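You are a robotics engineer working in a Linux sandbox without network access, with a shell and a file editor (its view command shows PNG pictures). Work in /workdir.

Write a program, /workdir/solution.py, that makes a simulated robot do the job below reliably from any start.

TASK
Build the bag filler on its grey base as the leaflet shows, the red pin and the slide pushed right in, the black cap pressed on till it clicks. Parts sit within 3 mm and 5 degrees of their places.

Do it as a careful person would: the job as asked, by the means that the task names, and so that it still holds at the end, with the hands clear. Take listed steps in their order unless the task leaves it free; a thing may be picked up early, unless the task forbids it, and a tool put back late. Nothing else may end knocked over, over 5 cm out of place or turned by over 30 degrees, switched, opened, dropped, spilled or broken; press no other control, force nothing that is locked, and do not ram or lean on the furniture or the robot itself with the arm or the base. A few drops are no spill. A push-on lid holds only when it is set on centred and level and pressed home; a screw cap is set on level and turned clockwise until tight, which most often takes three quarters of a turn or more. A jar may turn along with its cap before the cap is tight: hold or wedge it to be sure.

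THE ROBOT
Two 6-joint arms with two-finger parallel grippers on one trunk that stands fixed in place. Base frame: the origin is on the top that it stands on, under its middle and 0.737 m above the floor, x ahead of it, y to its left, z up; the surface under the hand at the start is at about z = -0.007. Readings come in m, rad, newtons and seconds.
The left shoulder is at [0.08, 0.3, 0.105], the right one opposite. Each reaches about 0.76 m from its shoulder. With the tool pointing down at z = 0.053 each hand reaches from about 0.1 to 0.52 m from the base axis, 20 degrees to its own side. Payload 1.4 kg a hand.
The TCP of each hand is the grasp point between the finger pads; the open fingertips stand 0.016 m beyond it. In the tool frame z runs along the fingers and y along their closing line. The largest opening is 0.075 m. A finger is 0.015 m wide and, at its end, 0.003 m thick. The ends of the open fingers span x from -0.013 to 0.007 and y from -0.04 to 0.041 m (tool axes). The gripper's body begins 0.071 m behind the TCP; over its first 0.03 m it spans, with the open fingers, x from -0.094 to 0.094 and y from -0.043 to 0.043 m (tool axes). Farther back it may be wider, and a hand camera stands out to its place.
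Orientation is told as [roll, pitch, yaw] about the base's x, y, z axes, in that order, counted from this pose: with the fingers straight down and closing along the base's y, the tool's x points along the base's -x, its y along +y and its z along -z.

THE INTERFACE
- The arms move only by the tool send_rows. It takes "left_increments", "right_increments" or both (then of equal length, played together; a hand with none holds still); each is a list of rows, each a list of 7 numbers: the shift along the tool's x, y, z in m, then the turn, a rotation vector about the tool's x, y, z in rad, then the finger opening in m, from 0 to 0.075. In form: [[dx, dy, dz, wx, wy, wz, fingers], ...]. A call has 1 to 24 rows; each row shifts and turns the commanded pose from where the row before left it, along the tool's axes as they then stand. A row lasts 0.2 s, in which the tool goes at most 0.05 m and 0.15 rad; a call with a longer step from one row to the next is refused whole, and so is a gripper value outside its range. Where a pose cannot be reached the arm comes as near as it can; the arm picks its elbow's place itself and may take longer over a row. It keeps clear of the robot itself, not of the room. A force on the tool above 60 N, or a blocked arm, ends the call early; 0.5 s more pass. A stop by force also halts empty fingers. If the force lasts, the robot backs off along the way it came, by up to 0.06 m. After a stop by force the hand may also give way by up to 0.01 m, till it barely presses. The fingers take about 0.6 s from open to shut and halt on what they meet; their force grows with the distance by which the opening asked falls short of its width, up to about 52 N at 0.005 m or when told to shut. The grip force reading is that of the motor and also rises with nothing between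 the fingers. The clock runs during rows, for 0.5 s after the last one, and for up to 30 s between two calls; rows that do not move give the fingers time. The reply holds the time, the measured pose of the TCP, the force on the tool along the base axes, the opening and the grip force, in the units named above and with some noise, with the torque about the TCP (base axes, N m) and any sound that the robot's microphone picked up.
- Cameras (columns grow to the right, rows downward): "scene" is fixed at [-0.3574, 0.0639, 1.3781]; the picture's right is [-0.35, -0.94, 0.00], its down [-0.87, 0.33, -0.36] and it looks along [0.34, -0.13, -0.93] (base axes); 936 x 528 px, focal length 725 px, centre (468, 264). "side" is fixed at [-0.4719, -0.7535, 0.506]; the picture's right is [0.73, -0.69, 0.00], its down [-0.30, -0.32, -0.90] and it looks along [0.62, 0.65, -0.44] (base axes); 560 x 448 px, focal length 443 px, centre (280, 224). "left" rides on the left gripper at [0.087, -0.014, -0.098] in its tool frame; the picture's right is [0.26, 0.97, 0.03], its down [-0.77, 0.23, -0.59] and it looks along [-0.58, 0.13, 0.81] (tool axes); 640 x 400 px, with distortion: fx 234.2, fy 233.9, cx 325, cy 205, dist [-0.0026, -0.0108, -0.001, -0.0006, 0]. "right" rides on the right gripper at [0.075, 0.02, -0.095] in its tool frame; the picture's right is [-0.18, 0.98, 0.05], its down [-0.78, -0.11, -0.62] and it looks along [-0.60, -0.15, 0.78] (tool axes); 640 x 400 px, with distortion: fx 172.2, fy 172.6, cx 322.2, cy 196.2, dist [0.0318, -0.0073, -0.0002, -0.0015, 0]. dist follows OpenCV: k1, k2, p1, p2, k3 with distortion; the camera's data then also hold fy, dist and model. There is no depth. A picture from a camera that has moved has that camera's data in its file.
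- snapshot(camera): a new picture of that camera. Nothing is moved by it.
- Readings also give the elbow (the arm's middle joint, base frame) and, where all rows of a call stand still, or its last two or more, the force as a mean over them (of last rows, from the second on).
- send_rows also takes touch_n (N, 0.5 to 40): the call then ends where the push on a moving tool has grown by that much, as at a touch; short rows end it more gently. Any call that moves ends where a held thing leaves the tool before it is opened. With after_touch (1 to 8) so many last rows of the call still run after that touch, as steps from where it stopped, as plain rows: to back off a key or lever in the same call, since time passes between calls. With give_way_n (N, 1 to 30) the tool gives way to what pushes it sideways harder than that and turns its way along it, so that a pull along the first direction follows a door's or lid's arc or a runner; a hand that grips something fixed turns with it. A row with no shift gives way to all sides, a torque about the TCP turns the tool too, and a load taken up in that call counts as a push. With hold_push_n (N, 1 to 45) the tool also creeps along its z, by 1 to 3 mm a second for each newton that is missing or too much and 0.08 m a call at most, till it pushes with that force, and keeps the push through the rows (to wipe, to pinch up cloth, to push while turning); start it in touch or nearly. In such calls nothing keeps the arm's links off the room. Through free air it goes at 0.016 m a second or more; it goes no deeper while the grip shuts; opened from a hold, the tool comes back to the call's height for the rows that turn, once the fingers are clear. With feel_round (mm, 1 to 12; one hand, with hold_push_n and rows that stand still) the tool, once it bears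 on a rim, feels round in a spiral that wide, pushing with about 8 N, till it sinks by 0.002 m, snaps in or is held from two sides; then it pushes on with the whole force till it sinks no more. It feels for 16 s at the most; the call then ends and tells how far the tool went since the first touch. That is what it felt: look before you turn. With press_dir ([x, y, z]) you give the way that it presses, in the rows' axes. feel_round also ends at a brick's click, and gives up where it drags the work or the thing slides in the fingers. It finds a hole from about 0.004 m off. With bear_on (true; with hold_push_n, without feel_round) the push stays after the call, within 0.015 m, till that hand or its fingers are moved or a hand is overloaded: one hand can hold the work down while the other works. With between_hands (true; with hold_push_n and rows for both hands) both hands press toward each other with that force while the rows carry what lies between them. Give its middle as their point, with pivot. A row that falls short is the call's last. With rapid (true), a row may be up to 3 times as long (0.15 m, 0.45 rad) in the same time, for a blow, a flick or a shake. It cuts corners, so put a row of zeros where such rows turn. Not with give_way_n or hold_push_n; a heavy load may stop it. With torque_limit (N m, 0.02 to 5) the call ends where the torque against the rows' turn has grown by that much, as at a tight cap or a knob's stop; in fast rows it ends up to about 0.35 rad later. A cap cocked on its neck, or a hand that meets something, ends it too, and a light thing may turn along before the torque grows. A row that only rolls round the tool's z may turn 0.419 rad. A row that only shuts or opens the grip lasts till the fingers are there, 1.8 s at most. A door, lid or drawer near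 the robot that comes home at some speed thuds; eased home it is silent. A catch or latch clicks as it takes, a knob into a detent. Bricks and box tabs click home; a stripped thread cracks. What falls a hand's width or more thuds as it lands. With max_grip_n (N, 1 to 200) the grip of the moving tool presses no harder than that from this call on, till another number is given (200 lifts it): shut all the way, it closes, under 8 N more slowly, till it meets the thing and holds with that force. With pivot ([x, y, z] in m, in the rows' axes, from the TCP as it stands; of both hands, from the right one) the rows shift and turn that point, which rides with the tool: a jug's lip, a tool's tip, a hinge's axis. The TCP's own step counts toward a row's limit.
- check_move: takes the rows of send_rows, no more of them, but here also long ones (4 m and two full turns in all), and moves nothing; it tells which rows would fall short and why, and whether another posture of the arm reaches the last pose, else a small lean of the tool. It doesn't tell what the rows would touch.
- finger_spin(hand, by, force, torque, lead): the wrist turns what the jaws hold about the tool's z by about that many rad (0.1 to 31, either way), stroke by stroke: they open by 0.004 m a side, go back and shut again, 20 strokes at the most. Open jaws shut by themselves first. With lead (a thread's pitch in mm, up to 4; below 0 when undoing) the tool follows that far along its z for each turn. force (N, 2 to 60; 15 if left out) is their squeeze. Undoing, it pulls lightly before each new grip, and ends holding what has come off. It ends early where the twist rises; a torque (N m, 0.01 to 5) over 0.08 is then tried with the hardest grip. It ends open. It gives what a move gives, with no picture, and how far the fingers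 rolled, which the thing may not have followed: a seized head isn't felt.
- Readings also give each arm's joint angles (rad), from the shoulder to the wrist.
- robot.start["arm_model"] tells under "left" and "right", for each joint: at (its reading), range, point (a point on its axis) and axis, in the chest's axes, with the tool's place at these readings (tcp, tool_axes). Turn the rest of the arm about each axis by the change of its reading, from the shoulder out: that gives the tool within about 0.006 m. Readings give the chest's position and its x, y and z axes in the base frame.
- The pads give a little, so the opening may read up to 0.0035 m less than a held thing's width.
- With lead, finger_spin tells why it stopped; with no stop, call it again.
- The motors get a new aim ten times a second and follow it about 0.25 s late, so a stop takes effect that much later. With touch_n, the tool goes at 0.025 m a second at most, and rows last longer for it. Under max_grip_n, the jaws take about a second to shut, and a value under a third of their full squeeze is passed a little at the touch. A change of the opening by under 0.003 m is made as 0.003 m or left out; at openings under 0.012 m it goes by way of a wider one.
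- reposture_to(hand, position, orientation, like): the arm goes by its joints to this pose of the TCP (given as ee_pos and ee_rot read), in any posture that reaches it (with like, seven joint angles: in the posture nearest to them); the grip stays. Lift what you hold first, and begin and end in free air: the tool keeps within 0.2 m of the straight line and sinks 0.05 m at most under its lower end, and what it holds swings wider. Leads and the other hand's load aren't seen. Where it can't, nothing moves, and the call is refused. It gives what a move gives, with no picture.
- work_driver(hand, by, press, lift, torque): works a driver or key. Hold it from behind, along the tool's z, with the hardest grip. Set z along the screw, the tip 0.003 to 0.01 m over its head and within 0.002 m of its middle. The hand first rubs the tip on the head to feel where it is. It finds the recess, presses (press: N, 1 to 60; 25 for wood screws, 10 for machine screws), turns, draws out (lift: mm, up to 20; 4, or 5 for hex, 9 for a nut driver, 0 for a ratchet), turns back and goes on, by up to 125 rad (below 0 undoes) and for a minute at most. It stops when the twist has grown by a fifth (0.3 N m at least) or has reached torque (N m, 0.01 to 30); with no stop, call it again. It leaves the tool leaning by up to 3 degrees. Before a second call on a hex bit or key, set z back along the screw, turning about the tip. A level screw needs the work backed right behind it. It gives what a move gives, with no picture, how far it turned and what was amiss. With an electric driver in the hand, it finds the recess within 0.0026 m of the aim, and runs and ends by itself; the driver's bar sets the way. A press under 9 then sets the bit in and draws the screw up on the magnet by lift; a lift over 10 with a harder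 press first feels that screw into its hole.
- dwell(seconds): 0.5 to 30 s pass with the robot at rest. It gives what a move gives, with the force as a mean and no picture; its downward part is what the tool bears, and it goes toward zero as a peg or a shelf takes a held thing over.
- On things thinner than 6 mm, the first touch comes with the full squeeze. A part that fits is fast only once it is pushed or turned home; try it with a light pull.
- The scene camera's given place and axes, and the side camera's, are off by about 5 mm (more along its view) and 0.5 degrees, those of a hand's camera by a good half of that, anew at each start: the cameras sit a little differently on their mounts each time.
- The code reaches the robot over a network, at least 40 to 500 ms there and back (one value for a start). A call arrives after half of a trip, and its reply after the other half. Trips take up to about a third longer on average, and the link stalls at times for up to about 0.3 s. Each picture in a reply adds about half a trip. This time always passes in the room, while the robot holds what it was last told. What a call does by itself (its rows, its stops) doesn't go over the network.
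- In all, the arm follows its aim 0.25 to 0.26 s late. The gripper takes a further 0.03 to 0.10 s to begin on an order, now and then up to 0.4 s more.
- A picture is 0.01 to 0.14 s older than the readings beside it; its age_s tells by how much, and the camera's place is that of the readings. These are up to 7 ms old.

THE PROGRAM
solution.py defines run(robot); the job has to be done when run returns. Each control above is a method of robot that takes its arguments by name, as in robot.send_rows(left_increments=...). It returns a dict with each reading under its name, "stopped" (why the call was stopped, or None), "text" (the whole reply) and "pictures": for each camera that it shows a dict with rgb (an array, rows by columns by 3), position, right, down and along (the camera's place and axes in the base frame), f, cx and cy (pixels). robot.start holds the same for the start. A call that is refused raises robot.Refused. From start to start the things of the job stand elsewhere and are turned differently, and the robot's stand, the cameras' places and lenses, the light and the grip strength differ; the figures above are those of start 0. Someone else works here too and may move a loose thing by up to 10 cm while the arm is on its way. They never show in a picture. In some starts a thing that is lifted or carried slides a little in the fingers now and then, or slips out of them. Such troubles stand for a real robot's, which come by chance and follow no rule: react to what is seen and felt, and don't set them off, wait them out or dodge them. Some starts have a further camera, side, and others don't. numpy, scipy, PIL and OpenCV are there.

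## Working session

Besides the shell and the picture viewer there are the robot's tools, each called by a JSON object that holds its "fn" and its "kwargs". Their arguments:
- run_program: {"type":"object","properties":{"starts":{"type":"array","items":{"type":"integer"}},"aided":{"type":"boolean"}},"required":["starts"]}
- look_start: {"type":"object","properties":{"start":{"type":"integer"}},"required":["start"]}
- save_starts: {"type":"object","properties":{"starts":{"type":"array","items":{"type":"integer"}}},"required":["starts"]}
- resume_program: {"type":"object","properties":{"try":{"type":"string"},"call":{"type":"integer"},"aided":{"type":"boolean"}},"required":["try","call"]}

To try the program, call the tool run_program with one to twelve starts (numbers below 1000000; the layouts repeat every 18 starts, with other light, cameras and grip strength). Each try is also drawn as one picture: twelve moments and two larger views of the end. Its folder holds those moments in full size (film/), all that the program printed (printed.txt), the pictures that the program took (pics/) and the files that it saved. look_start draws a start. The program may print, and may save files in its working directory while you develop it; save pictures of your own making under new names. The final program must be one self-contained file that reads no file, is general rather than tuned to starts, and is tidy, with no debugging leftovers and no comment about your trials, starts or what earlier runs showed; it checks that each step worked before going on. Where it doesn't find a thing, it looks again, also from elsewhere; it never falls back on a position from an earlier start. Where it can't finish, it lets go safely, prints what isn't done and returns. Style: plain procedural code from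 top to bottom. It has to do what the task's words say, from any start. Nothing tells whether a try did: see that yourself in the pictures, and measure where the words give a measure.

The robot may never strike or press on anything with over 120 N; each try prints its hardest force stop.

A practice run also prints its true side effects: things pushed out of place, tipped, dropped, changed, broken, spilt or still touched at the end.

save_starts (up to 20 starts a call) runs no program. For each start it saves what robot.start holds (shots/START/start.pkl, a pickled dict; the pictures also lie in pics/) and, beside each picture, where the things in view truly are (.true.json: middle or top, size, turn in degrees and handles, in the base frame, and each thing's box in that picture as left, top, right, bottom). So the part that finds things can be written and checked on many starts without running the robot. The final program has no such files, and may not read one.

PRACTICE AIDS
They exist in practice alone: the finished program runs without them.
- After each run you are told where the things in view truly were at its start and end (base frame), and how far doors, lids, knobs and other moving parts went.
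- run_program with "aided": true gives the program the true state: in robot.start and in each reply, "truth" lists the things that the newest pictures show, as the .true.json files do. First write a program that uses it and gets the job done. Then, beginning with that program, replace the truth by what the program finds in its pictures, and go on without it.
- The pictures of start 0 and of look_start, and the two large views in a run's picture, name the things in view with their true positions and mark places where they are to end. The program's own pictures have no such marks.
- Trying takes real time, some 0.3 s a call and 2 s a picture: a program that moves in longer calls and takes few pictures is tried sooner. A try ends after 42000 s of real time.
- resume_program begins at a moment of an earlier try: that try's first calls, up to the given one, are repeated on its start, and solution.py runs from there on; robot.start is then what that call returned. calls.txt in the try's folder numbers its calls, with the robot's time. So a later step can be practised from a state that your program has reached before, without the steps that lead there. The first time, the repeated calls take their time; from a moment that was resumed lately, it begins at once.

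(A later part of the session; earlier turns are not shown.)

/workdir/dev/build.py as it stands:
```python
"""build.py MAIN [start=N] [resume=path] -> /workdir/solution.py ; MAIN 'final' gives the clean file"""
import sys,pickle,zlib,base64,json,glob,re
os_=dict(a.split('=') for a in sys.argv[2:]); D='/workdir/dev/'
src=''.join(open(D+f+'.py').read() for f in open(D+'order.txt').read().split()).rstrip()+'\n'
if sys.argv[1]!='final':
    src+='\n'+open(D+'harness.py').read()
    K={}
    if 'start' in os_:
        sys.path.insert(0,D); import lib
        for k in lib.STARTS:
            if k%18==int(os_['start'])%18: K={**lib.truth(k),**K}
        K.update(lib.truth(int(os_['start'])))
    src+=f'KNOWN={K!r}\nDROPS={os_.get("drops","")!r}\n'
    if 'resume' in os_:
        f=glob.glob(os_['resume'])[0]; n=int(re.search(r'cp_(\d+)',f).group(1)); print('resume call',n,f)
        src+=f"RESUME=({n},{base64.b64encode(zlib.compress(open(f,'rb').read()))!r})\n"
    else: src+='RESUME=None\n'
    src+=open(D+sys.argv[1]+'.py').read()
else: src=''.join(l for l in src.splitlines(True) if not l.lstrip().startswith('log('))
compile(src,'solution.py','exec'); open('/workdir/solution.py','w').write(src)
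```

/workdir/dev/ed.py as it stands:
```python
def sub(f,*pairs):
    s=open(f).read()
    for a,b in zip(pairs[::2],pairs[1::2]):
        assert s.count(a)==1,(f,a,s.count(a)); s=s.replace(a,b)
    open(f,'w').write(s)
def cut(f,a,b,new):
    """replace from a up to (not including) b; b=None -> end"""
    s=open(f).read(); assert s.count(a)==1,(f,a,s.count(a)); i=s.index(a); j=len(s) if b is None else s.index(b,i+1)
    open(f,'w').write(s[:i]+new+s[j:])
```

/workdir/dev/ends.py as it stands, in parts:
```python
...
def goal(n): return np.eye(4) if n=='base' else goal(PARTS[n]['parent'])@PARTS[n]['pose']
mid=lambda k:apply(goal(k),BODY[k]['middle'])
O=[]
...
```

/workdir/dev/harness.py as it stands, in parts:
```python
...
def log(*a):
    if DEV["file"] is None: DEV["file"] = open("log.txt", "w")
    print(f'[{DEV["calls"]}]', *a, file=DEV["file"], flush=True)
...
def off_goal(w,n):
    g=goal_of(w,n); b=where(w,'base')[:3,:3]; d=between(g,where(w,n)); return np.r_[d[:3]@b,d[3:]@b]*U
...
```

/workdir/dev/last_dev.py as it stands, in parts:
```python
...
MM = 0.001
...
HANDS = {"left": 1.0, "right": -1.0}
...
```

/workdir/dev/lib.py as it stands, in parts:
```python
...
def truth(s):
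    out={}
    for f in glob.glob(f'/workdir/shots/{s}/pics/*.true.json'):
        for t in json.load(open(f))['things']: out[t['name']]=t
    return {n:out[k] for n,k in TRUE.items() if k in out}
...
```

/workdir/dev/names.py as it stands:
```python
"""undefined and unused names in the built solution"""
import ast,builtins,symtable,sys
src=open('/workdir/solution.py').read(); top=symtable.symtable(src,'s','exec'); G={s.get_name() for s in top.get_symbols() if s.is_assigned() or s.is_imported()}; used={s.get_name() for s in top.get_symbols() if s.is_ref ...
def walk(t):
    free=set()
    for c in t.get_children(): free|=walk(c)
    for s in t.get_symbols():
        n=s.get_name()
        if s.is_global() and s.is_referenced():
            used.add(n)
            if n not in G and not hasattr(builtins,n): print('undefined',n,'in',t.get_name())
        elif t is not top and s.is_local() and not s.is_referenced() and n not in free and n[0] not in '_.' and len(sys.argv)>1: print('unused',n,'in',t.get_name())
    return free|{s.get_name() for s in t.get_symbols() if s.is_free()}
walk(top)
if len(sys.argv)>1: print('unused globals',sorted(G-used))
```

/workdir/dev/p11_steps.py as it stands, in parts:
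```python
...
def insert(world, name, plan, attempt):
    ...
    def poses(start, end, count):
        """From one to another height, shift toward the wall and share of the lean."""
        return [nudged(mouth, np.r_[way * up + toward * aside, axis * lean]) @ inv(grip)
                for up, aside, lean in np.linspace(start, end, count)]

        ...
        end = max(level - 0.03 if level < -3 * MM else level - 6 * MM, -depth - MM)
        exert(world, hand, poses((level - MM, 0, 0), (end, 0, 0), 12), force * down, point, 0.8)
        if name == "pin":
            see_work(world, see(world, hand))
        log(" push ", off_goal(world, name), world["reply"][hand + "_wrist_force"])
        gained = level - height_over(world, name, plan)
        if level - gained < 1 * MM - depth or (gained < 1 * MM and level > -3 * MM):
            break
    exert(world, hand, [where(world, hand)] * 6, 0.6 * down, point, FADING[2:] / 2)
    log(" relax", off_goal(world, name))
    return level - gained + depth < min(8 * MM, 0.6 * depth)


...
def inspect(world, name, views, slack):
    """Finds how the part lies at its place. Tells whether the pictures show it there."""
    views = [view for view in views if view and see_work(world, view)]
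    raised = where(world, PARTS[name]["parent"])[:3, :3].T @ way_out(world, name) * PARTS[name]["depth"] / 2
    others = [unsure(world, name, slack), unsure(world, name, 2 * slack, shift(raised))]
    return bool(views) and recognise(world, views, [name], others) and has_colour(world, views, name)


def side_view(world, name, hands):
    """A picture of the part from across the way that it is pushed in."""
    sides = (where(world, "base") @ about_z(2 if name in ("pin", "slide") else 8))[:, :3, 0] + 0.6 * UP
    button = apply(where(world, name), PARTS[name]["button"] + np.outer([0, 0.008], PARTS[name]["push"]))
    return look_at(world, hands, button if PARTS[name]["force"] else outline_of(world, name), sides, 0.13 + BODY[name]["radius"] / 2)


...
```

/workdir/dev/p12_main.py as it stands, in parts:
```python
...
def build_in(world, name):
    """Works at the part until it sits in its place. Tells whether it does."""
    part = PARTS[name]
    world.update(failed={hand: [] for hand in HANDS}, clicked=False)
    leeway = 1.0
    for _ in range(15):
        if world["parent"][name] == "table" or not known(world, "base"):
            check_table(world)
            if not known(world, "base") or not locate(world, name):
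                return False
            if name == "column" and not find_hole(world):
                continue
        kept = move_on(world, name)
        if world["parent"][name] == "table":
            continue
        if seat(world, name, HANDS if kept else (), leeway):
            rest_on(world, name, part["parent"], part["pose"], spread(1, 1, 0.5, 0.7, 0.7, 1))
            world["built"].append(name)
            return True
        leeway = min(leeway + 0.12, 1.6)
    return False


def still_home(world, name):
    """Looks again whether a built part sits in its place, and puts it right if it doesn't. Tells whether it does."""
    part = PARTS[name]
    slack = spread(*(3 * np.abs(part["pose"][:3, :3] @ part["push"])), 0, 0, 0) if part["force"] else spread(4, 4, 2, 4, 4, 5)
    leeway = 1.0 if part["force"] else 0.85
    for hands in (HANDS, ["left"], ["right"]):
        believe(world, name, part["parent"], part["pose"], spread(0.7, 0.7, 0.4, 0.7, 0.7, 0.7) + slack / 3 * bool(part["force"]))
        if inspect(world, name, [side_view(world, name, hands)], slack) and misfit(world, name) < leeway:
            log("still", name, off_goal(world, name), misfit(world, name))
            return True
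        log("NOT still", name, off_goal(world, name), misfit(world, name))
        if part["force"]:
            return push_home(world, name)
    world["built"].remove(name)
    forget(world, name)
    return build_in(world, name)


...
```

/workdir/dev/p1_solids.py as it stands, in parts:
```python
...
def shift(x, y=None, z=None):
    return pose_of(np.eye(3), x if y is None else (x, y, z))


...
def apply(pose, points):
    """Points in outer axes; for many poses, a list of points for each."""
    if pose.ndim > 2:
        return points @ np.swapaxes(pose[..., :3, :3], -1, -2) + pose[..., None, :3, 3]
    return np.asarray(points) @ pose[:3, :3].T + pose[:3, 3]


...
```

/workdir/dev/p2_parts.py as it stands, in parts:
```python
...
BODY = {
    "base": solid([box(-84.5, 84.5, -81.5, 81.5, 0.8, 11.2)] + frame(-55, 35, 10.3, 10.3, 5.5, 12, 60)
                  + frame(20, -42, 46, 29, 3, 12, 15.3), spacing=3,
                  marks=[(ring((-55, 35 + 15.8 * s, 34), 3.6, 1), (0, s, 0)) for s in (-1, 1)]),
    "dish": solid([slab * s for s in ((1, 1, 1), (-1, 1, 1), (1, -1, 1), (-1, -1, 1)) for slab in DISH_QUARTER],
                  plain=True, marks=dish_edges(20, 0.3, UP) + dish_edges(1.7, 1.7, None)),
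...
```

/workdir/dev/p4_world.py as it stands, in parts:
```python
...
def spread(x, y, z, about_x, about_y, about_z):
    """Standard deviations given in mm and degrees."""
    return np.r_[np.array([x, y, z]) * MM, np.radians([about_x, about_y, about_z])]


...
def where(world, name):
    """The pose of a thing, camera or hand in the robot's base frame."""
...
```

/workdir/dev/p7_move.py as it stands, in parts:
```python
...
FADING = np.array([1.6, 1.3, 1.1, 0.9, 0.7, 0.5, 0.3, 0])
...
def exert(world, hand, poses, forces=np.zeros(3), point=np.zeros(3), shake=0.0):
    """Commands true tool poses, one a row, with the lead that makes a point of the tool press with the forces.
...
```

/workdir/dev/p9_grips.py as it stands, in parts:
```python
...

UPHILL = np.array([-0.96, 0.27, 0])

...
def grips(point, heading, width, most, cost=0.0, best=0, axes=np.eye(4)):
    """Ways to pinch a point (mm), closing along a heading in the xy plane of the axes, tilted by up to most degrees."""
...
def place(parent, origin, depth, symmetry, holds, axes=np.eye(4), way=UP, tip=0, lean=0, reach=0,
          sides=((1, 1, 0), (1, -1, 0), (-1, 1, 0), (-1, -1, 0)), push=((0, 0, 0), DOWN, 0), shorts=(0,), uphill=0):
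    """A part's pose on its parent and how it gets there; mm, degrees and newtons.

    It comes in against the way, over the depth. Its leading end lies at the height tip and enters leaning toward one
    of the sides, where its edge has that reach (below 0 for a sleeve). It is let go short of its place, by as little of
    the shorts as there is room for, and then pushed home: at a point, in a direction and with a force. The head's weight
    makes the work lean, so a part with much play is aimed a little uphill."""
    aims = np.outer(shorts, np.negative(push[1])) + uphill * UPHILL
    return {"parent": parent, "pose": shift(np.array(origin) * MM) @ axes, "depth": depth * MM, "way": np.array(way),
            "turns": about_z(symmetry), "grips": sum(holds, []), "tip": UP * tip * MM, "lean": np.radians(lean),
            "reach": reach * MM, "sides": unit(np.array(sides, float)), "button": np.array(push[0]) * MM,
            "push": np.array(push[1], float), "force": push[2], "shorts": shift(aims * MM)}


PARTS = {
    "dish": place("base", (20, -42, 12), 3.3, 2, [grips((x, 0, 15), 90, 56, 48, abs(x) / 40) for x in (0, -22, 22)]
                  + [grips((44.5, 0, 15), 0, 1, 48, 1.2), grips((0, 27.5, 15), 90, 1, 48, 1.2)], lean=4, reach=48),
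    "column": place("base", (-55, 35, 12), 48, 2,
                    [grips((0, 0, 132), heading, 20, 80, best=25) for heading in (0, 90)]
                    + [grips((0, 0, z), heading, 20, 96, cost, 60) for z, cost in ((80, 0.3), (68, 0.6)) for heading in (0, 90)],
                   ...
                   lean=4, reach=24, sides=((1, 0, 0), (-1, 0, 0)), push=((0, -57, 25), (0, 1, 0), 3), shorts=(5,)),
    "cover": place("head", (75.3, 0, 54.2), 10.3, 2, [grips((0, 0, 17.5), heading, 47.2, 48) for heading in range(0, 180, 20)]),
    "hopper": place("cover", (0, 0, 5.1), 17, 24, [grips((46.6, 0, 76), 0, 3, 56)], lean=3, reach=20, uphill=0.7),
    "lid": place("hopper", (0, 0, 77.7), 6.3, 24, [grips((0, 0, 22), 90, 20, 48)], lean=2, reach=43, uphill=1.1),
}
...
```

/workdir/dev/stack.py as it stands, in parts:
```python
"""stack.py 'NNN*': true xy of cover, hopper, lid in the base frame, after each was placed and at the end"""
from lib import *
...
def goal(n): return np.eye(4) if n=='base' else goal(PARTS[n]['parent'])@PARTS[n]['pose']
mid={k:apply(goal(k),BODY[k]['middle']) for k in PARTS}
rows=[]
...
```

```bash
cd /workdir/dev; export OMP_NUM_THREADS=1 OPENBLAS_NUM_THREADS=1; cat > t.py <<'EOF'
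import io,contextlib
with contextlib.redirect_stdout(io.StringIO()):
    from ends import *
for k in ('head','slide','cover','hopper','lid','spout','cap'): print(k,np.round(BODY[k]['middle']*1e3,2).tolist(),end='; ')
print()
print(np.array([(o['hopper']-o['cover'])[:2] for o in O]).T); print(np.array([(o['lid']-o['hopper'])[:2] for o in O]).T)
import lib
t=lib.truth(0)
for k in ('head','cover','hopper','lid'): print(k,t[k].get('size'))
EOF
python3 t.py; for r in 411 412 413 415; do grep -A40 "] lid left cost\|] lid right cost" ../runs/051_start$r/log.txt | grep "hover\|touch\|drag\|erect\|push\|relax\|let go" | tail -8 | head -7| cut -c7-60 | tr '\n' '|'; echo; done
```

```text
head [46.3, -28.1, 32.0]; slide [0.0, 6.0, 21.0]; cover [0.0, 0.0, 11.0]; hopper [-0.33, 0.0, 42.0]; lid [-0.33, 0.0, 14.0]; spout [-0.0, 0.0, 27.0]; cap [0.0, 0.0, 7.0]; 
[[2.3 0.3 1.4 1.3 0.3 0.3 0.3 2.4 1.3 1.3 0.3 1.3 1.3 1.3 1.5 1.3 1.1 1.3]
 [0.2 0.0 1.0 0.1 0.0 1.0 0.0 -0.9 -0.1 0.2 0.0 -0.1 0.2 -0.1 -0.7 -0.2 1.2 0.2]]
[[0.0 2.1 1.0 1.9 1.0 1.0 0.9 2.0 1.2 1.2 0.0 1.1 0.8 0.1 0.2 0.2 1.0 1.0]
 [0.0 -0.7 -0.0 1.2 0.3 0.1 1.1 0.1 1.9 -0.8 0.0 0.9 1.2 1.0 -1.0 1.0 0.2 0.2]]
head [0.123, 0.15, 0.064]
cover [0.072, 0.06, 0.022]
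hopper [0.096, 0.096, 0.084]
lid [0.098, 0.098, 0.028]
 hover [-0.8 -0.8 11.9 -1.6 1.1 0.1]| touch [-2.8 0.1 3.0 -1.5 2.0 -0.2]| drag  [0.2 3.5 0.4 -1.0 1.4 0.0]| erect [-0.8 2.2 -0.2 0.2 0.3 -0.1]| push  [-1.4 1.6 0.1 -0.2 0.7 -0.2] [0.6, 1.7, 2.1]| relax [-1.4 1.8 -0.1 -0.0 0.7 -0.2]|let go True [-0.9 0.5 -0.0 0.1 0.4 -0.3] 0.31424359916|
 hover [0.7 -0.2 12.2 1.5 -1.4 -0.1]| touch [1.3 0.1 3.3 1.6 -1.4 -0.2]| drag  [-0.4 -3.6 0.5 0.8 -1.1 0.1]| erect [-0.1 -3.1 -0.1 -0.3 0.1 -0.1]| push  [1.1 -1.4 0.4 0.0 -0.2 -0.2] [3.4, -1.0, 4.3]| relax [0.4 -2.1 -0.1 -0.2 -0.0 -0.3]|let go True [0.5 -1.3 0.7 0.5 0.2 -0.2] 0.538367116085|
 hover [1.0 1.4 11.7 1.7 -1.5 0.2]| touch [1.5 1.8 3.9 1.9 -1.5 0.0]| drag  [-2.0 -3.0 0.8 1.0 -0.9 0.0]| erect [-0.9 -1.2 0.3 0.1 -0.1 -0.0]| push  [0.3 0.2 0.3 0.4 -0.0 0.4] [1.7, 0.2, 1.2]| relax [-0.2 0.7 0.3 0.3 -0.0 0.5]|let go True [0.3 0.7 -0.1 0.9 -0.0 0.5] 0.230900670728|
 hover [0.9 0.6 11.2 1.1 -1.3 -0.1]| touch [1.3 0.9 4.1 2.1 -1.8 0.1]| drag  [-2.7 -2.7 -0.2 1.4 -1.1 0.1]| erect [-1.0 -1.2 -0.5 0.4 -0.1 -0.0]| push  [0.8 0.3 -0.0 0.6 -0.2 0.4] [1.4, 0.6, 1.4]| relax [-0.1 1.0 -0.1 0.6 0.0 0.4]|let go True [0.5 0.8 -0.0 1.3 -0.2 0.5] 0.330541693362|
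```

```bash
cd /workdir/runs; grep -h "still dish" 04[5-9]*/log.txt 051*/log.txt | awk '{print $2=="NOT"?"N":"ok", substr($NF,1,4)}' | sort -k2 -n | tr '\n' ' '; echo; ls 060_start435; grep -h "still dish" 04[5-9]*/log.txt 051*/log.txt | awk '$NF>0.55' | cut -c1-70
```

```text
ok 0.16 ok 0.20 ok 0.22 ok 0.26 ok 0.26 ok 0.26 ok 0.27 ok 0.30 ok 0.31 ok 0.32 ok 0.32 ok 0.35 ok 0.35 ok 0.36 ok 0.37 ok 0.42 ok 0.43 ok 0.43 ok 0.46 ok 0.46 ok 0.49 ok 0.49 ok 0.50 ok 0.53 ok 0.56 ok 0.58 ok 0.60 ok 0.64 ok 0.65 ok 0.67 ok 0.67 ok 0.71 ok 0.72 ok 0.89 N 1.21 N 1.27 N 1.98 
calls.txt
film
film.png
pics
printed.txt
solution.py
[167] still dish [0.1 -1.7 -0.1 -0.6 0.3 -0.0] 0.6067622433370721
[271] still dish [-2.3 -0.2 0.6 0.5 -0.1 -0.2] 0.8918674464308853
[238] still dish [0.8 -1.4 0.1 0.1 0.0 -0.1] 0.5615683707355924
[169] NOT still dish [-3.3 0.6 2.1 0.5 0.9 0.3] 1.2167698644541904
[171] NOT still dish [5.4 -1.1 3.3 -2.4 -1.5 1.2] 1.9838553645259691
[370] still dish [2.0 -0.2 -0.1 0.5 -0.7 0.1] 0.7122684567871369
[192] still dish [-0.1 -2.2 -0.6 -1.8 0.8 0.9] 0.7251642653876714
[204] still dish [1.2 -0.3 1.3 0.6 -0.1 0.7] 0.6730694988677761
[163] still dish [1.0 0.6 1.2 0.5 0.3 -0.7] 0.5852102237354929
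[227] still dish [1.4 -1.7 -1.3 -0.1 -0.0 -0.0] 0.6539429838407339
[330] still dish [-0.6 -0.1 0.4 2.4 0.4 1.1] 0.6745679607864358
[195] NOT still dish [0.7 -2.7 2.6 -1.2 0.3 0.1] 1.2744831978357443
[208] still dish [-0.4 0.8 -0.2 2.5 0.2 0.4] 0.6428687869530239
```

```bash
cd /workdir/dev; export OMP_NUM_THREADS=1 OPENBLAS_NUM_THREADS=1; cat > t.py <<'EOF'
from ed import sub
sub('p9_grips.py','''    makes the work lean, so a part with much play is aimed a little uphill."""
    aims = np.outer(shorts, np.negative(push[1])) + uphill * UPHILL
''','''    makes the work lean, so a part high up is eased uphill through its play, with that force."""
    aims = np.outer(shorts, np.negative(push[1]))
''','''"shorts": shift(aims * MM)}''','''"shorts": shift(aims * MM), "uphill": uphill * UPHILL}''',
'UPHILL = np.array([-0.96, 0.27, 0])','UPHILL = np.array([-0.99, 0.14, 0])',
'''    "cover": place("head", (75.3, 0, 54.2), 10.3, 2, [grips((0, 0, 17.5), heading, 47.2, 48) for heading in range(0, 180, 20)]),''',
'''    "cover": place("head", (75.3, 0, 54.2), 10.3, 2, [grips((0, 0, 17.5), heading, 47.2, 48) for heading in range(0, 180, 20)],
                   uphill=1.0),''',
'uphill=0.7),\n    "lid"','uphill=1.0),\n    "lid"','uphill=1.1)','uphill=0.5)')
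sub('p11_steps.py','''    exert(world, hand, [where(world, hand)] * 6, 0.6 * down, point, FADING[2:] / 2)
    log(" relax", off_goal(world, name))
    return level - gained + depth < min(8 * MM, 0.6 * depth)
''','''    inside, uphill = level - gained + depth < min(8 * MM, 0.6 * depth), where(world, "base")[:3, :3] @ part["uphill"]
    if inside and uphill.any():
        exert(world, hand, poses((-depth, 0, 0), (-depth, 0, 0), 8), 0.3 * down + uphill * rising, point, 0.8)
        log(" uphil", off_goal(world, name))
    exert(world, hand, [where(world, hand)] * 6, 0.6 * down, point, FADING[2:] / 2)
    log(" relax", off_goal(world, name))
    return inside
''')
sub('p12_main.py','''    part = PARTS[name]
    slack = spread(*(3''','''    part, views = PARTS[name], []
    slack = spread(*(3''','''    leeway = 1.0 if part["force"] else 0.85
    for hands in (HANDS, ["left"], ["right"]):
''','''    for hands, leeway in ((HANDS, 1.0 if part["force"] else 0.5), (["left"], 0.6), (["right"], 0.85)):
''','''        if inspect(world, name, [side_view(world, name, hands)], slack) and misfit''','''        views.append(side_view(world, name, hands))
        if inspect(world, name, views, slack) and misfit''')
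sub('stack.py',"mid={k:apply(goal(k),BODY[k]['middle']) for k in PARTS}","mid={k:apply(goal(k),BODY[k]['middle']*([0,0,1] if k in ('hopper','lid') else 1)) for k in PARTS}")
sub('ends.py',"mid=lambda k:apply(goal(k),BODY[k]['middle'])","mid=lambda k:apply(goal(k),BODY[k]['middle']*([0,0,1] if k in ('hopper','lid') else 1))")
EOF
python3 t.py; sed -n '/^def recognise/,/^def has_colour/p' p5_fit.py p8_look.py | head -60; sed -n '/^def see_work/,/^def /p' p*.py | head -24; python3 build.py m6; python3 names.py
```

```text
def recognise(world, views, names, others=()):
    """Corrects the beliefs by the pictures if they show these things about where they should be. Tells whether.

    The others are worlds in which something has moved; one of them wins where it fits clearly better."""
    results, enough = [], 0.43 if names[0] in SHINY else 0.48
    for fitted in [world, *others]:
        matches = []
        for view in views:
            match, after = fit(at_readings(fitted, view["read"]), view, shapes_of(names))
            matches.append(max(match, 0.3))
            fitted = after if match >= enough - 0.07 else fitted
        seen = max(matches) >= enough and not (names[0] in SHINY and sunk(fitted, names[0]))
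        results.append((seen, sum(matches) - 0.05 * bool(results), fitted))
    seen, _, fitted = max(results, key=lambda result: result[:2])
    if seen:
        world.update(at_readings(fitted, world["read"]))
    return seen


def see_work(world, view):
    """Finds what is built so far, which may have been shifted. Tells whether the picture shows it."""
    seen = recognise(world, [view], world["built"], [unsure(world, "base", spread(far, far, 0, 0, 0, 3)) for far in (6, 32)])
    if seen:
        world["doubtful"].discard("base")
    return seen


def viewpoint(world, hand, points, sides, far, avoid):
    """Joint angles from which the camera sees the points well, from about so far off toward one of the sides.

    Gives their cost too, which is inf where there are none."""
    dice, target, count = world["dice"], points.mean(0), 6000
    joints = dice.uniform([0, 0, 0, 0.1, -1.3, -1.7], [0, 0, 0, 1.9, 1.3, 1.7], (count, 6))
    joints[:, 0] = np.arctan2(*(target - shoulder(hand))[1::-1])
    axes, mount = tool_pose(root(world, hand), joints)[:, :3, :3], world["value"][hand + " camera"]
    rays = axes @ mount[:3, :3] @ unit(np.array([0, -0.3, 1]))
    spans = far * np.exp(dice.uniform(-0.15, 1.0, count))
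    joints = joints_for(root(world, hand), pose_of(axes, target - rays * spans[:, None] - axes @ mount[:3, 3]))
    costs = (8 * (1 - (-rays @ unit(np.array(sides, float)).T).max(1)) + 3 * np.abs(np.log(spans / far))
             + 0.12 * np.abs(joints - true_joints(world, hand)).sum(1))
    order = np.flatnonzero(reachable(world, hand, joints, 0.08))
    order, best = order[np.argsort(costs[order])], []
    things, carried = surroundings(world) + other_arm(world, hand), hand_balls(world, hand, 0.075)
    while len(order) and len(best) < 30:
        some, order = order[:200], order[200:]
        free = np.minimum(room(world, hand, joints[some], carried, things + avoid), headroom(world, hand, joints[some], carried))
        best += list(some[free > 0.025][:40])
    for i in best:
        tool = tool_pose(root(world, hand), joints[i])
        eye = (tool @ mount)[:3, 3]
        costs[i] += 5 * (1 - unhidden(eye, points + 0.02 * unit(eye - points), things + gripper(tool, 0.075)).mean())
    return min([(costs[i], joints[i]) for i in best], key=lambda pair: pair[0], default=(np.inf, None))


def outline_of(world, name):
    return apply(where(world, name), thinned(BODY[name]["skin"], BODY[name]["radius"] / 2))


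def look_at(world, hands, points, sides, far, avoid=()):
    """A picture of the points by whichever of these hands is empty and can take it best, or None.
def see_work(world, view):
    """Finds what is built so far, which may have been shifted. Tells whether the picture shows it."""
    seen = recognise(world, [view], world["built"], [unsure(world, "base", spread(far, far, 0, 0, 0, 3)) for far in (6, 32)])
    if seen:
        world["doubtful"].discard("base")
    return seen


def viewpoint(world, hand, points, sides, far, avoid):
undefined lead in state
```

```bash
cd /workdir/dev; cat > t.py <<'EOF'
from ed import sub
sub('p11_steps.py','''    inside, uphill = level - gained + depth < min(8 * MM, 0.6 * depth), where(world, "base")[:3, :3] @ part["uphill"]
    if inside and uphill.any():
        exert(world, hand, poses((-depth, 0, 0), (-depth, 0, 0), 8), 0.3''','''    level, uphill = level - gained, where(world, "base")[:3, :3] @ part["uphill"]
    inside = level + depth < min(8 * MM, 0.6 * depth)
    if inside and uphill.any():
        exert(world, hand, poses((level, 0, 0), (level, 0, 0), 8), 0.3''')
EOF
python3 t.py; python3 build.py m6; python3 names.py
```

```text
undefined lead in state
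```

{"fn": "run_program", "kwargs": {"starts": [435,436,437,438,439,440,441,442,443], "aided": true}}

```text
start 435: the program ran to its end; ended at 1070 s after 525 calls; force stops 0; side effects: none; picture: runs/061_start435/film.png
truly, at the start (base frame, m): filler base middle [0.336, 0.051, 0.026], turned -99.0 degrees; spill dish middle [0.475, 0.08, 0.006], turned 85.0 degrees; filler column middle [0.385, 0.192, 0.08], turned -10.0 degrees; red locking pin middle [0.343, 0.396, 0.02], turned -99.0 degrees; filler head middle [0.404, 0.304, 0.036], turned -107.0 degrees; bag spout middle [0.215, -0.066, 0.023], turned -173.0 degrees; portion slide middle [0.31, -0.226, 0.017], turned 154.0 degrees; slide cover middle [0.109, 0.057, 0.007], turned -90.0 degrees; cracker hopper middle [0.543, -0.255, 0.038], turned 113.0 degrees; hopper lid middle [0.452, -0.117, 0.01], turned -101.0 degrees; column cap middle [0.261, 0.393, 0.003], turned -97.0 degrees; filler parts board middle [0.43, 0.312, 0.011], turned -99.0 degrees; insulating bar middle [0.288, -0.4, 0.002], turned 5.0 degrees; black arm grip middle [0.443, -0.461, 0.004], turned -127.0 degrees; jaw cover middle [0.192, -0.468, 0.001], turned -21.0 degrees; brass terminal nut middle [0.243, -0.569, 0.002], turned -61.0 degrees
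truly, at the end (base frame, m): filler base middle [0.336, 0.051, 0.026], turned -99.0 degrees; spill dish middle [0.292, 0.038, 0.018], turned -98.0 degrees; filler column middle [0.38, 0.099, 0.092], turned -99.0 degrees; red locking pin middle [0.374, 0.1, 0.029], turned -100.0 degrees; filler head middle [0.345, 0.058, 0.124], turned -99.0 degrees; bag spout middle [0.291, 0.038, 0.092], turned -137.0 degrees; portion slide middle [0.373, 0.024, 0.145], turned -99.0 degrees; slide cover middle [0.367, 0.024, 0.157], turned -99.0 degrees; cracker hopper middle [0.367, 0.023, 0.194], turned 147.0 degrees; hopper lid middle [0.368, 0.021, 0.243], turned -81.0 degrees; column cap middle [0.379, 0.098, 0.175], turned -106.0 degrees
the slide has slipped out of the fingers
the bag filler is built

start 436: the program ran to its end; ended at 1118 s after 535 calls; force stops 0; side effects: none; picture: runs/061_start436/film.png
truly, at the start (base frame, m): filler base middle [0.343, 0.332, 0.023], turned -95.0 degrees; spill dish middle [0.158, 0.262, 0.003], turned -97.0 degrees; filler column middle [0.338, 0.743, 0.077], turned -55.0 degrees; red locking pin middle [0.286, 0.655, 0.017], turned -91.0 degrees; filler head middle [0.427, 0.531, 0.033], turned 44.0 degrees; bag spout middle [0.176, 0.396, 0.02], turned -47.0 degrees; portion slide middle [0.309, 0.11, 0.014], turned 142.0 degrees; slide cover middle [0.488, 0.355, 0.004], turned 81.0 degrees; cracker hopper middle [0.488, 0.011, 0.035], turned -134.0 degrees; hopper lid middle [0.454, 0.126, 0.007], turned 113.0 degrees; column cap middle [0.083, 0.604, 0.0], turned -71.0 degrees; brass terminal nut middle [0.335, -0.242, -0.001], turned -136.0 degrees; heating element middle [0.426, -0.397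, 0.015], turned -74.0 degrees; element board middle [0.426, -0.397, 0.005], turned -74.0 degrees; jaw cover middle [0.365, -0.172, -0.002], turned -8.0 degrees; brass terminal nut middle [0.241, -0.298, -0.001], turned -81.0 degrees
truly, at the end (base frame, m): filler base middle [0.299, 0.291, 0.023], turned -96.0 degrees; spill dish middle [0.254, 0.275, 0.015], turned -96.0 degrees; filler column middle [0.34, 0.342, 0.089], turned -96.0 degrees; red locking pin middle [0.334, 0.343, 0.026], turned -99.0 degrees; filler head middle [0.307, 0.299, 0.122], turned -96.0 degrees; bag spout middle [0.256, 0.276, 0.09], turned -130.0 degrees; portion slide middle [0.338, 0.266, 0.142], turned -96.0 degrees; slide cover middle [0.332, 0.267, 0.154], turned 84.0 degrees; cracker hopper middle [0.333, 0.267, 0.191], turned -110.0 degrees; hopper lid middle [0.333, 0.267, 0.24], turned 107.0 degrees; column cap middle [0.34, 0.341, 0.172], turned -172.0 degrees
the column has slipped out of the fingers
the bag filler is built

start 437: the program ran to its end; ended at 1015 s after 464 calls; force stops 0; side effects: none; picture: runs/061_start437/film.png
truly, at the start (base frame, m): filler base middle [0.258, -0.026, 0.024], turned 82.0 degrees; spill dish middle [0.408, -0.134, 0.004], turned -85.0 degrees; filler column middle [0.564, 0.217, 0.078], turned 73.0 degrees; red locking pin middle [0.282, 0.289, 0.018], turned -96.0 degrees; filler head middle [0.365, 0.205, 0.034], turned -105.0 degrees; bag spout middle [0.056, -0.105, 0.021], turned 149.0 degrees; portion slide middle [0.216, -0.406, 0.015], turned -178.0 degrees; slide cover middle [0.214, -0.194, 0.005], turned 38.0 degrees; cracker hopper middle [0.429, -0.407, 0.036], turned -154.0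 degrees; hopper lid middle [0.385, -0.265, 0.008], turned 29.0 degrees; column cap middle [0.115, 0.15, 0.001], turned -169.0 degrees; filler parts board middle [0.373, 0.21, 0.009], turned -96.0 degrees; insulating bar middle [0.25, -0.508, 0.0], turned -7.0 degrees; black arm grip middle [0.47, -0.55, 0.002], turned -101.0 degrees; filler leaflet middle [0.611, -0.075, 0.126], turned -96.0 degrees; jaw cover middle [0.213, -0.553, -0.001], turned -9.0 degrees
truly, at the end (base frame, m): filler base middle [0.258, -0.026, 0.024], turned 82.0 degrees; spill dish middle [0.302, -0.012, 0.016], turned -98.0 degrees; filler column middle [0.216, -0.075, 0.09], turned 82.0 degrees; red locking pin middle [0.221, -0.077, 0.027], turned 70.0 degrees; filler head middle [0.25, -0.033, 0.122], turned 82.0 degrees; bag spout middle [0.302, -0.012, 0.09], turned -102.0 degrees; portion slide middle [0.22, 0.002, 0.143], turned 82.0 degrees; slide cover middle [0.226, 0.0, 0.155], turned 82.0 degrees; cracker hopper middle [0.226, 0.0, 0.192], turned -76.0 degrees; hopper lid middle [0.227, 0.001, 0.241], turned 96.0 degrees; column cap middle [0.216, -0.074, 0.173], turned 168.0 degrees
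the bag filler is built

start 438: the simulator could not run this start; take another

start 439: the program ran to its end; ended at 1021 s after 467 calls; force stops 0; side effects: none; picture: runs/061_start439/film.png
truly, at the start (base frame, m): filler base middle [0.29, 0.255, 0.029], turned -93.0 degrees; spill dish middle [0.453, 0.231, 0.009], turned -81.0 degrees; filler column middle [0.415, 0.33, 0.083], turned 42.0 degrees; red locking pin middle [0.19, 0.657, 0.023], turned -101.0 degrees; filler head middle [0.364, 0.606, 0.038], turned -8.0 degrees; bag spout middle [0.161, 0.183, 0.026], turned 15.0 degrees; portion slide middle [0.183, -0.08, 0.02], turned -148.0 degrees; slide cover middle [0.12, 0.059, 0.01], turned -25.0 degrees; cracker hopper middle [0.347, -0.118, 0.041], turned -96.0 degrees; hopper lid middle [0.338, 0.086, 0.013], turned -31.0 degrees; column cap middle [0.155, 0.494, 0.014], turned -1.0 degrees; black arm grip middle [0.448, -0.224, 0.007], turned -63.0 degrees; brass terminal nut middle [0.295, -0.327, 0.005], turned -96.0 degrees; jaw cover middle [0.262, -0.267, 0.004], turned -6.0 degrees; insulating bar middle [0.275, -0.207, 0.005], turned -14.0 degrees; heating element middle [0.353, -0.472, 0.021], turned -113.0 degrees
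truly, at the end (base frame, m): filler base middle [0.292, 0.255, 0.029], turned -94.0 degrees; spill dish middle [0.248, 0.238, 0.021], turned -93.0 degrees; filler column middle [0.33, 0.307, 0.095], turned 86.0 degrees; filler head middle [0.299, 0.263, 0.127], turned -94.0 degrees; bag spout middle [0.249, 0.238, 0.095], turned 27.0 degrees; portion slide middle [0.332, 0.231, 0.148], turned -94.0 degrees; slide cover middle [0.326, 0.231, 0.16], turned 86.0 degrees; cracker hopper middle [0.326, 0.231, 0.197], turned -50.0 degrees; hopper lid middle [0.327, 0.23, 0.246], turned -19.0 degrees; column cap middle [0.33, 0.306, 0.178], turned -95.0 degrees
the bag filler is built

start 440: the program ran to its end; ended at 1090 s after 505 calls; force stops 0; side effects: none; picture: runs/061_start440/film.png
truly, at the start (base frame, m): filler base middle [0.274, -0.122, 0.02], turned -107.0 degrees; spill dish middle [0.423, -0.228, 0.0], turned -105.0 degrees; filler column middle [0.45, -0.041, 0.074], turned 58.0 degrees; red locking pin middle [0.318, 0.24, 0.014], turned -110.0 degrees; filler head middle [0.35, 0.144, 0.03], turned -120.0 degrees; bag spout middle [0.083, -0.097, 0.017], turned 107.0 degrees; portion slide middle [0.123, -0.485, 0.011], turned -126.0 degrees; slide cover middle [0.192, -0.343, 0.001], turned -151.0 degrees; cracker hopper middle [0.336, -0.52, 0.032], turned 55.0 degrees; hopper lid middle [0.378, -0.378, 0.004], turned 156.0 degrees; column cap middle [0.149, 0.153, -0.003], turned -60.0 degrees; filler parts board middle [0.388, 0.141, 0.005], turned -110.0 degrees; filler leaflet middle [0.601, -0.193, 0.123], turned -98.0 degrees; insulating bar middle [0.208, -0.6, -0.004], turned -9.0 degrees; black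 arm grip middle [0.415, -0.687, -0.001], turned -53.0 degrees; jaw cover middle [0.171, -0.664, -0.004], turned 0.0 degrees
truly, at the end (base frame, m): filler base middle [0.275, -0.122, 0.02], turned -107.0 degrees; spill dish middle [0.228, -0.129, 0.012], turned -108.0 degrees; filler column middle [0.324, -0.081, 0.086], turned 73.0 degrees; red locking pin middle [0.319, -0.078, 0.024], turned -110.0 degrees; filler head middle [0.284, -0.117, 0.119], turned -107.0 degrees; bag spout middle [0.229, -0.129, 0.087], turned -15.0 degrees; portion slide middle [0.308, -0.154, 0.139], turned -107.0 degrees; slide cover middle [0.302, -0.153, 0.151], turned 73.0 degrees; cracker hopper middle [0.302, -0.153, 0.188], turned 124.0 degrees; hopper lid middle [0.302, -0.153, 0.237], turned -161.0 degrees; column cap middle [0.324, -0.081, 0.169], turned -62.0 degrees
the bag filler is built

start 441: the program ran to its end; ended at 1431 s after 621 calls; force stops 0; side effects: none; picture: runs/061_start441/film.png
truly, at the start (base frame, m): filler base middle [0.245, 0.31, 0.023], turned -91.0 degrees; spill dish middle [0.191, 0.123, 0.003], turned -74.0 degrees; filler column middle [0.312, 0.617, 0.085], turned -105.0 degrees; red locking pin middle [0.166, 0.627, 0.017], turned -95.0 degrees; filler head middle [0.289, 0.447, 0.033], turned 72.0 degrees; bag spout middle [0.075, 0.124, 0.02], turned 120.0 degrees; portion slide middle [0.174, 0.016, 0.014], turned -90.0 degrees; slide cover middle [0.381, 0.373, 0.004], turned -179.0 degrees; cracker hopper middle [0.405, -0.044, 0.035], turned -154.0 degrees; hopper lid middle [0.372, 0.16, 0.007], turned 68.0 degrees; column cap middle [0.068, 0.511, 0.0], turned -91.0 degrees; black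 arm grip middle [0.402, -0.205, 0.001], turned -91.0 degrees; filler leaflet middle [0.537, 0.387, 0.125], turned -88.0 degrees; heating element middle [0.387, -0.423, 0.015], turned -98.0 degrees; element board middle [0.387, -0.423, 0.005], turned -98.0 degrees; brass terminal nut middle [0.268, -0.265, -0.001], turned -134.0 degrees
truly, at the end (base frame, m): filler base middle [0.245, 0.31, 0.023], turned -91.0 degrees; spill dish middle [0.203, 0.29, 0.015], turned 90.0 degrees; filler column middle [0.28, 0.364, 0.089], turned -91.0 degrees; red locking pin middle [0.274, 0.365, 0.026], turned -94.0 degrees; filler head middle [0.252, 0.318, 0.122], turned -91.0 degrees; bag spout middle [0.203, 0.29, 0.09], turned -179.0 degrees; portion slide middle [0.286, 0.289, 0.142], turned -91.0 degrees; slide cover middle [0.279, 0.289, 0.154], turned -90.0 degrees; cracker hopper middle [0.279, 0.289, 0.191], turned -110.0 degrees; hopper lid middle [0.279, 0.289, 0.24], turned 69.0 degrees; column cap middle [0.28, 0.364, 0.172], turned 164.0 degrees
the cover has slipped out of the fingers
the bag filler is built

start 442: the program ran to its end; ended at 1245 s after 621 calls; force stops 0; side effects: none; picture: runs/061_start442/film.png
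truly, at the start (base frame, m): filler base middle [0.32, 0.288, 0.026], turned -96.0 degrees; spill dish middle [0.456, 0.297, 0.006], turned -88.0 degrees; filler column middle [0.49, 0.605, 0.088], turned 106.0 degrees; red locking pin middle [0.287, 0.628, 0.02], turned -106.0 degrees; filler head middle [0.386, 0.476, 0.036], turned 71.0 degrees; bag spout middle [0.133, 0.199, 0.023], turned 104.0 degrees; portion slide middle [0.134, 0.062, 0.017], turned 9.0 degrees; slide cover middle [0.327, 0.028, 0.007], turned 51.0 degrees; cracker hopper middle [0.43, -0.094, 0.038], turned -71.0 degrees; hopper lid middle [0.443, 0.06, 0.01], turned -174.0 degrees; column cap middle [0.136, 0.474, 0.003], turned 160.0 degrees; black arm grip middle [0.502, -0.252, 0.004], turned -65.0 degrees; brass terminal nut middle [0.265, -0.303, 0.002], turned -104.0 degrees; heating element middle [0.375, -0.442, 0.018], turned -99.0 degrees; jaw cover middle [0.267, -0.254, 0.001], turned -1.0 degrees; element board middle [0.375, -0.442, 0.008], turned -99.0 degrees
truly, at the end (base frame, m): filler base middle [0.32, 0.288, 0.026], turned -96.0 degrees; spill dish middle [0.276, 0.273, 0.018], turned 84.0 degrees; filler column middle [0.36, 0.339, 0.092], turned 84.0 degrees; red locking pin middle [0.354, 0.339, 0.029], turned -108.0 degrees; filler head middle [0.327, 0.296, 0.124], turned -96.0 degrees; bag spout middle [0.276, 0.272, 0.093], turned 128.0 degrees; portion slide middle [0.359, 0.262, 0.145], turned -96.0 degrees; slide cover middle [0.353, 0.264, 0.157], turned 84.0 degrees; cracker hopper middle [0.354, 0.263, 0.194], turned -29.0 degrees; hopper lid middle [0.354, 0.262, 0.243], turned -150.0 degrees; column cap middle [0.36, 0.338, 0.175], turned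 65.0 degrees
the bag filler is built

start 443: the program ran to its end; ended at 1254 s after 533 calls; force stops 0; side effects: none; picture: runs/061_start443/film.png
truly, at the start (base frame, m): filler base middle [0.291, -0.073, 0.022], turned 86.0 degrees; spill dish middle [0.445, -0.011, 0.002], turned -96.0 degrees; filler column middle [0.136, 0.129, 0.008], turned -148.0 degrees; red locking pin middle [0.236, 0.289, 0.016], turned -91.0 degrees; filler head middle [0.479, 0.421, 0.021], turned -108.0 degrees; bag spout middle [0.433, -0.311, 0.019], turned -109.0 degrees; portion slide middle [0.258, -0.374, 0.013], turned -98.0 degrees; slide cover middle [0.155, -0.203, 0.003], turned -107.0 degrees; cracker hopper middle [0.575, -0.302, 0.034], turned -92.0 degrees; hopper lid middle [0.44, -0.194, 0.006], turned -75.0 degrees; column cap middle [0.069, 0.166, -0.001], turned -155.0 degrees; filler parts board middle [0.334, 0.218, 0.007], turned -91.0 degrees; insulating bar middle [0.329, -0.51, -0.002], turned 2.0 degrees; black arm grip middle [0.539, -0.552, 0.001], turned -126.0 degrees; jaw cover middle [0.351, -0.592, -0.003], turned 13.0 degrees; filler leaflet middle [0.615, 0.023, 0.125], turned -90.0 degrees
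truly, at the end (base frame, m): filler base middle [0.291, -0.073, 0.022], turned 86.0 degrees; spill dish middle [0.334, -0.056, 0.014], turned -93.0 degrees; filler column middle [0.252, -0.124, 0.088], turned -94.0 degrees; filler head middle [0.283, -0.08, 0.121], turned 86.0 degrees; bag spout middle [0.335, -0.056, 0.089], turned -114.0 degrees; portion slide middle [0.251, -0.048, 0.141], turned 86.0 degrees; slide cover middle [0.257, -0.048, 0.153], turned -94.0 degrees; cracker hopper middle [0.257, -0.047, 0.19], turned -40.0 degrees; hopper lid middle [0.257, -0.046, 0.239], turned -35.0 degrees; column cap middle [0.252, -0.123, 0.171], turned 170.0 degrees
the bag filler is built
```

```bash
cd /workdir/dev; export OMP_NUM_THREADS=1 OPENBLAS_NUM_THREADS=1; python3 stack.py '061*'; python3 judge.py '061*' | cut -c1-110; for r in 435 437 439 442; do for p in cover hopper lid; do echo -n "$r $p "; sed -n "/] $p \(left\|right\) cost/,/== checkpoint/p" ../runs/061_start$r/log.txt | grep "push \|uphil\|relax\|let go" | tail -5 | head -4| sed 's/^\[[0-9]*\] *//; s/\] .*/]/' | tr '\n' ' '; echo; done; done; grep -h "still dish" ../runs/061*/log.txt | cut -c1-64
```

```text
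061_start435 cover [ 1.5 -0.2] hop-cov [ 1.0  0.2] moved [ 1.1 -0.8] lid-hop [ 1.8  1.3] lid [ 4.3  1.3] 4.6 [ 1 -1  1 -1] 2 2
061_start436 cover [ 0.1  0.3] hop-cov [ 0.0  0.0] moved [-0.1  1.0] lid-hop [ 0.0  0.0] lid [ 0.0  1.3] 1.5 [-1 -1 -1 -1] 1 1
061_start437 cover [ 1.0  0.3] hop-cov [ 0.0  0.0] moved [ 0.1 -1.0] lid-hop [ 1.1 -0.9] lid [ 2.1 -0.5] 2.3 [-1  1 -1  1] 1 1
061_start439 cover [ 1.3  0.6] hop-cov [ 0.0  0.0] moved [ 0.0  0.0] lid-hop [ 0.9  1.1] lid [ 2.2  1.7] 2.8 [-1 -1 -1 -1] 1 1
061_start440 cover [ 1.5 -0.1] hop-cov [ 1.0  0.3] moved [ 0.0  0.0] lid-hop [ 0.0  0.0] lid [ 1.5 -0.1] 1.6 [ 1 -1  1 -1] 1 1
061_start441 cover [ 0.1 -0.6] hop-cov [-0.0  1.0] moved [ 0.0 -1.0] lid-hop [ 0.0  0.0] lid [ 0.1 -0.6] 0.9 [-1 -1 -1 -1] 1 1
061_start442 cover [ 0.1  0.3] hop-cov [ 1.0  0.1] moved [-0.1  1.0] lid-hop [ 1.0  0.1] lid [ 2.0  1.5] 2.6 [-1 -1 -1 -1] 1 1
061_start443 cover [ 2.3  0.7] hop-cov [ 1.0  0.1] moved [ 0.1 -1.0] lid-hop [ 1.0  0.1] lid [ 4.3  0.8] 4.4 [-1  1 -1  1] 1 1
[ 1.0  0.2  0.5  0.2  0.1 -0.2  0.7  0.2  2.1  0.7]
[ 0.8  0.4  0.5  0.3  0.4  0.8  0.6  0.6  1.5  0.9]
along toward: hopper 0.16 moved -0.09 lid -0.1
061_start435 525 calls OK dis0.8 col1.2 pin1.0 hea1.1 cap2.4 spo1.4 sli1.7 cov1.6 hop1.6 lid2.3
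061_start436 535 calls OK dis1.3 col0.6 pin0.7 hea0.2 cap2.2 spo1.1 sli1.1 cov1.2 hop1.4 lid0.7
061_start437 464 calls OK dis0.6 col0.8 pin0.8 hea1.0 cap2.2 spo1.1 sli1.5 cov0.5 hop1.0 lid1.6
061_start439 467 calls OK dis0.8 col1.0 pin1.3 hea1.1 cap2.2 spo1.1 sli0.8 cov1.5 hop1.0 lid1.6
061_start440 505 calls OK dis1.1 col1.5 pin0.6 hea0.4 cap2.0 spo1.4 sli1.4 cov1.3 hop1.0 lid0.7
061_start441 621 calls OK dis0.9 col1.1 pin1.7 hea0.9 cap2.0 spo0.6 sli1.0 cov1.4 hop1.0 lid0.7
061_start442 621 calls OK dis0.7 col0.7 pin1.5 hea1.0 cap2.2 spo1.4 sli1.6 cov1.1 hop1.9 lid1.2
061_start443 533 calls OK dis0.5 col1.5 pin0.8 hea0.3 cap2.2 spo1.8 sli1.2 cov1.6 hop1.6 lid1.2
435 cover push  [-0.3 0.3 0.1 0.2 -0.1 0.3] uphil [-1.6 1.1 0.6 0.2 -0.1 0.4] relax [-1.0 0.9 0.3 -0.1 -0.2 0.4] let go True [-1.4 0.1 0.3 -0.0 0.9 -0.7] 
435 hopper push  [0.6 1.6 0.6 0.1 0.3 -0.2] uphil [-0.7 0.9 1.0 0.1 0.3 -0.0] relax [-0.3 0.6 0.2 0.1 0.0 -0.1] let go True [0.7 -0.6 0.8 -0.7 -0.2 -0.4] 
435 lid push  [1.4 0.8 -0.1 0.3 -0.0 0.0] uphil [1.4 1.1 -0.0 0.4 0.0 0.2] relax [1.6 1.0 -0.5 0.4 -0.1 0.1] let go True [1.0 0.9 0.6 0.1 -0.1 -0.1] 
437 cover push  [-0.2 -1.2 0.3 0.0 -0.1 -0.2] uphil [-1.8 -1.1 0.3 -0.1 -0.1 -0.2] relax [-1.1 -0.5 -0.3 -0.1 -0.1 -0.2] let go True [-0.9 0.6 -0.0 0.1 0.8 -0.1] 
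437 hopper push  [-0.3 0.2 0.5 0.1 -0.0 0.0] uphil [-1.2 0.2 0.6 0.2 0.1 -0.0] relax [-0.8 0.4 0.6 0.3 0.1 -0.0] let go True [-0.8 1.3 0.8 0.9 -0.6 0.1] 
437 lid push  [-0.4 -1.5 -0.3 -0.2 -0.5 -0.1] uphil [-0.4 -1.2 -0.4 -0.2 -0.3 -0.0] relax [-0.4 -1.2 -0.6 -0.1 -0.2 -0.0] let go True [0.3 -0.9 0.1 -0.2 -0.2 -0.2] 
439 cover push  [-0.3 -1.2 1.0 -0.1 -0.0 -0.1] uphil [-1.8 0.0 0.5 0.4 0.4 0.2] relax [-1.4 0.0 0.4 0.4 0.2 0.1] let go True [-0.8 -0.0 0.5 0.6 0.1 0.4] 
439 hopper push  [-0.7 0.6 -0.0 0.2 0.2 0.2] uphil [-2.0 1.0 0.2 0.1 0.5 0.3] relax [-1.8 0.8 -0.1 -0.0 0.4 0.2] let go True [0.9 0.7 0.0 -0.8 -0.2 0.1] 
439 lid push  [-0.2 0.4 -0.2 0.7 0.1 0.0] uphil [-1.0 0.4 0.0 0.5 0.2 0.3] relax [-1.0 0.3 -0.3 0.5 0.2 0.3] let go True [-0.3 0.2 0.1 0.7 0.5 0.3] 
442 cover push  [-0.4 0.1 0.6 0.5 0.1 -0.1] uphil [-1.4 0.1 1.1 0.0 0.5 0.3] relax [-1.0 -0.3 0.8 -0.2 0.4 0.2] let go True [-0.8 -0.4 1.1 0.4 0.1 0.2] 
442 hopper push  [-0.6 -1.2 -0.3 0.0 0.2 0.2] uphil [-2.9 0.1 -0.3 0.3 0.5 0.4] relax [-1.9 -0.3 -0.6 0.2 0.5 0.2] let go True [-0.4 1.1 0.5 -0.3 0.1 0.1] 
442 lid push  [-0.9 1.3 -0.5 0.5 -0.0 0.3] uphil [-1.3 1.5 -0.4 0.5 0.1 0.6] relax [-1.5 1.5 -0.7 0.4 0.1 0.6] let go True [-0.3 1.5 -0.3 0.8 0.4 0.5] 
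[207] still dish [0.2 -0.7 -0.8 1.1 0.2 1.0] 0.3949283261703096
[215] NOT still dish [-0.3 -0.4 0.4 2.1 0.2 0.7] 0.5559009748168
[217] still dish [-0.3 -0.5 0.4 2.0 0.2 0.6] 0.5120997110895458
[169] still dish [-1.0 0.2 -0.1 0.4 -0.1 0.3] 0.3887386231516475
[171] still dish [0.6 0.1 0.6 0.6 0.4 0.9] 0.3023298440499424
[180] NOT still dish [-0.2 -1.3 -0.1 0.2 0.9 -0.2] 0.50442969820
[182] still dish [-0.2 -1.4 -0.3 0.3 1.1 -0.1] 0.563487391243744
[258] still dish [-0.9 -0.3 0.5 0.1 0.1 -1.0] 0.3196825054740569
[263] NOT still dish [1.4 0.5 0.7 0.0 -0.3 -0.2] 0.5327494971704
[266] still dish [-0.8 0.2 -0.1 -0.6 0.2 -0.4] 0.305759240505972
[200] NOT still dish [2.5 0.2 2.9 0.3 -0.6 1.3] 1.43002756829808
[202] still dish [0.7 0.5 -0.1 0.3 -0.7 0.5] 0.22120309222302048
```

```bash
cd /workdir/dev; cat > t.py <<'EOF'
from ed import sub
sub('p11_steps.py','''    level, uphill = level - gained, where(world, "base")[:3, :3] @ part["uphill"]
    inside = level + depth < min(8 * MM, 0.6 * depth)
    if inside and uphill.any():
''','''    level -= gained
    inside = level + depth < min(8 * MM, 0.6 * depth)
    uphill = where(world, "base")[:3, :3] @ part["uphill"] * inside
    if uphill.any():
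''','''[where(world, hand)] * 6, 0.6 * down, point, FADING[2:] / 2)''','''[where(world, hand)] * 6, 0.6 * down + 0.5 * uphill, point, FADING[2:] / 2)''')
sub('p9_grips.py','''                   uphill=1.0),''','''                   uphill=1.6),''','uphill=1.0),\n    "lid"','uphill=1.6),\n    "lid"','uphill=0.5)','uphill=1.0)',
'UPHILL = np.array([-0.99, 0.14, 0])','UPHILL = np.array([-1.0, 0, 0])')
EOF
python3 t.py; ls ../runs/061_start435 ../runs/061_start443 | grep cp_.*cover;  python3 build.py m6 resume='../runs/061_start435/cp_*_cover.pkl'; python3 names.py
```

```text
cp_0405_cover.pkl
cp_0413_cover.pkl
resume call 405 ../runs/061_start435/cp_0405_cover.pkl
undefined lead in state
```

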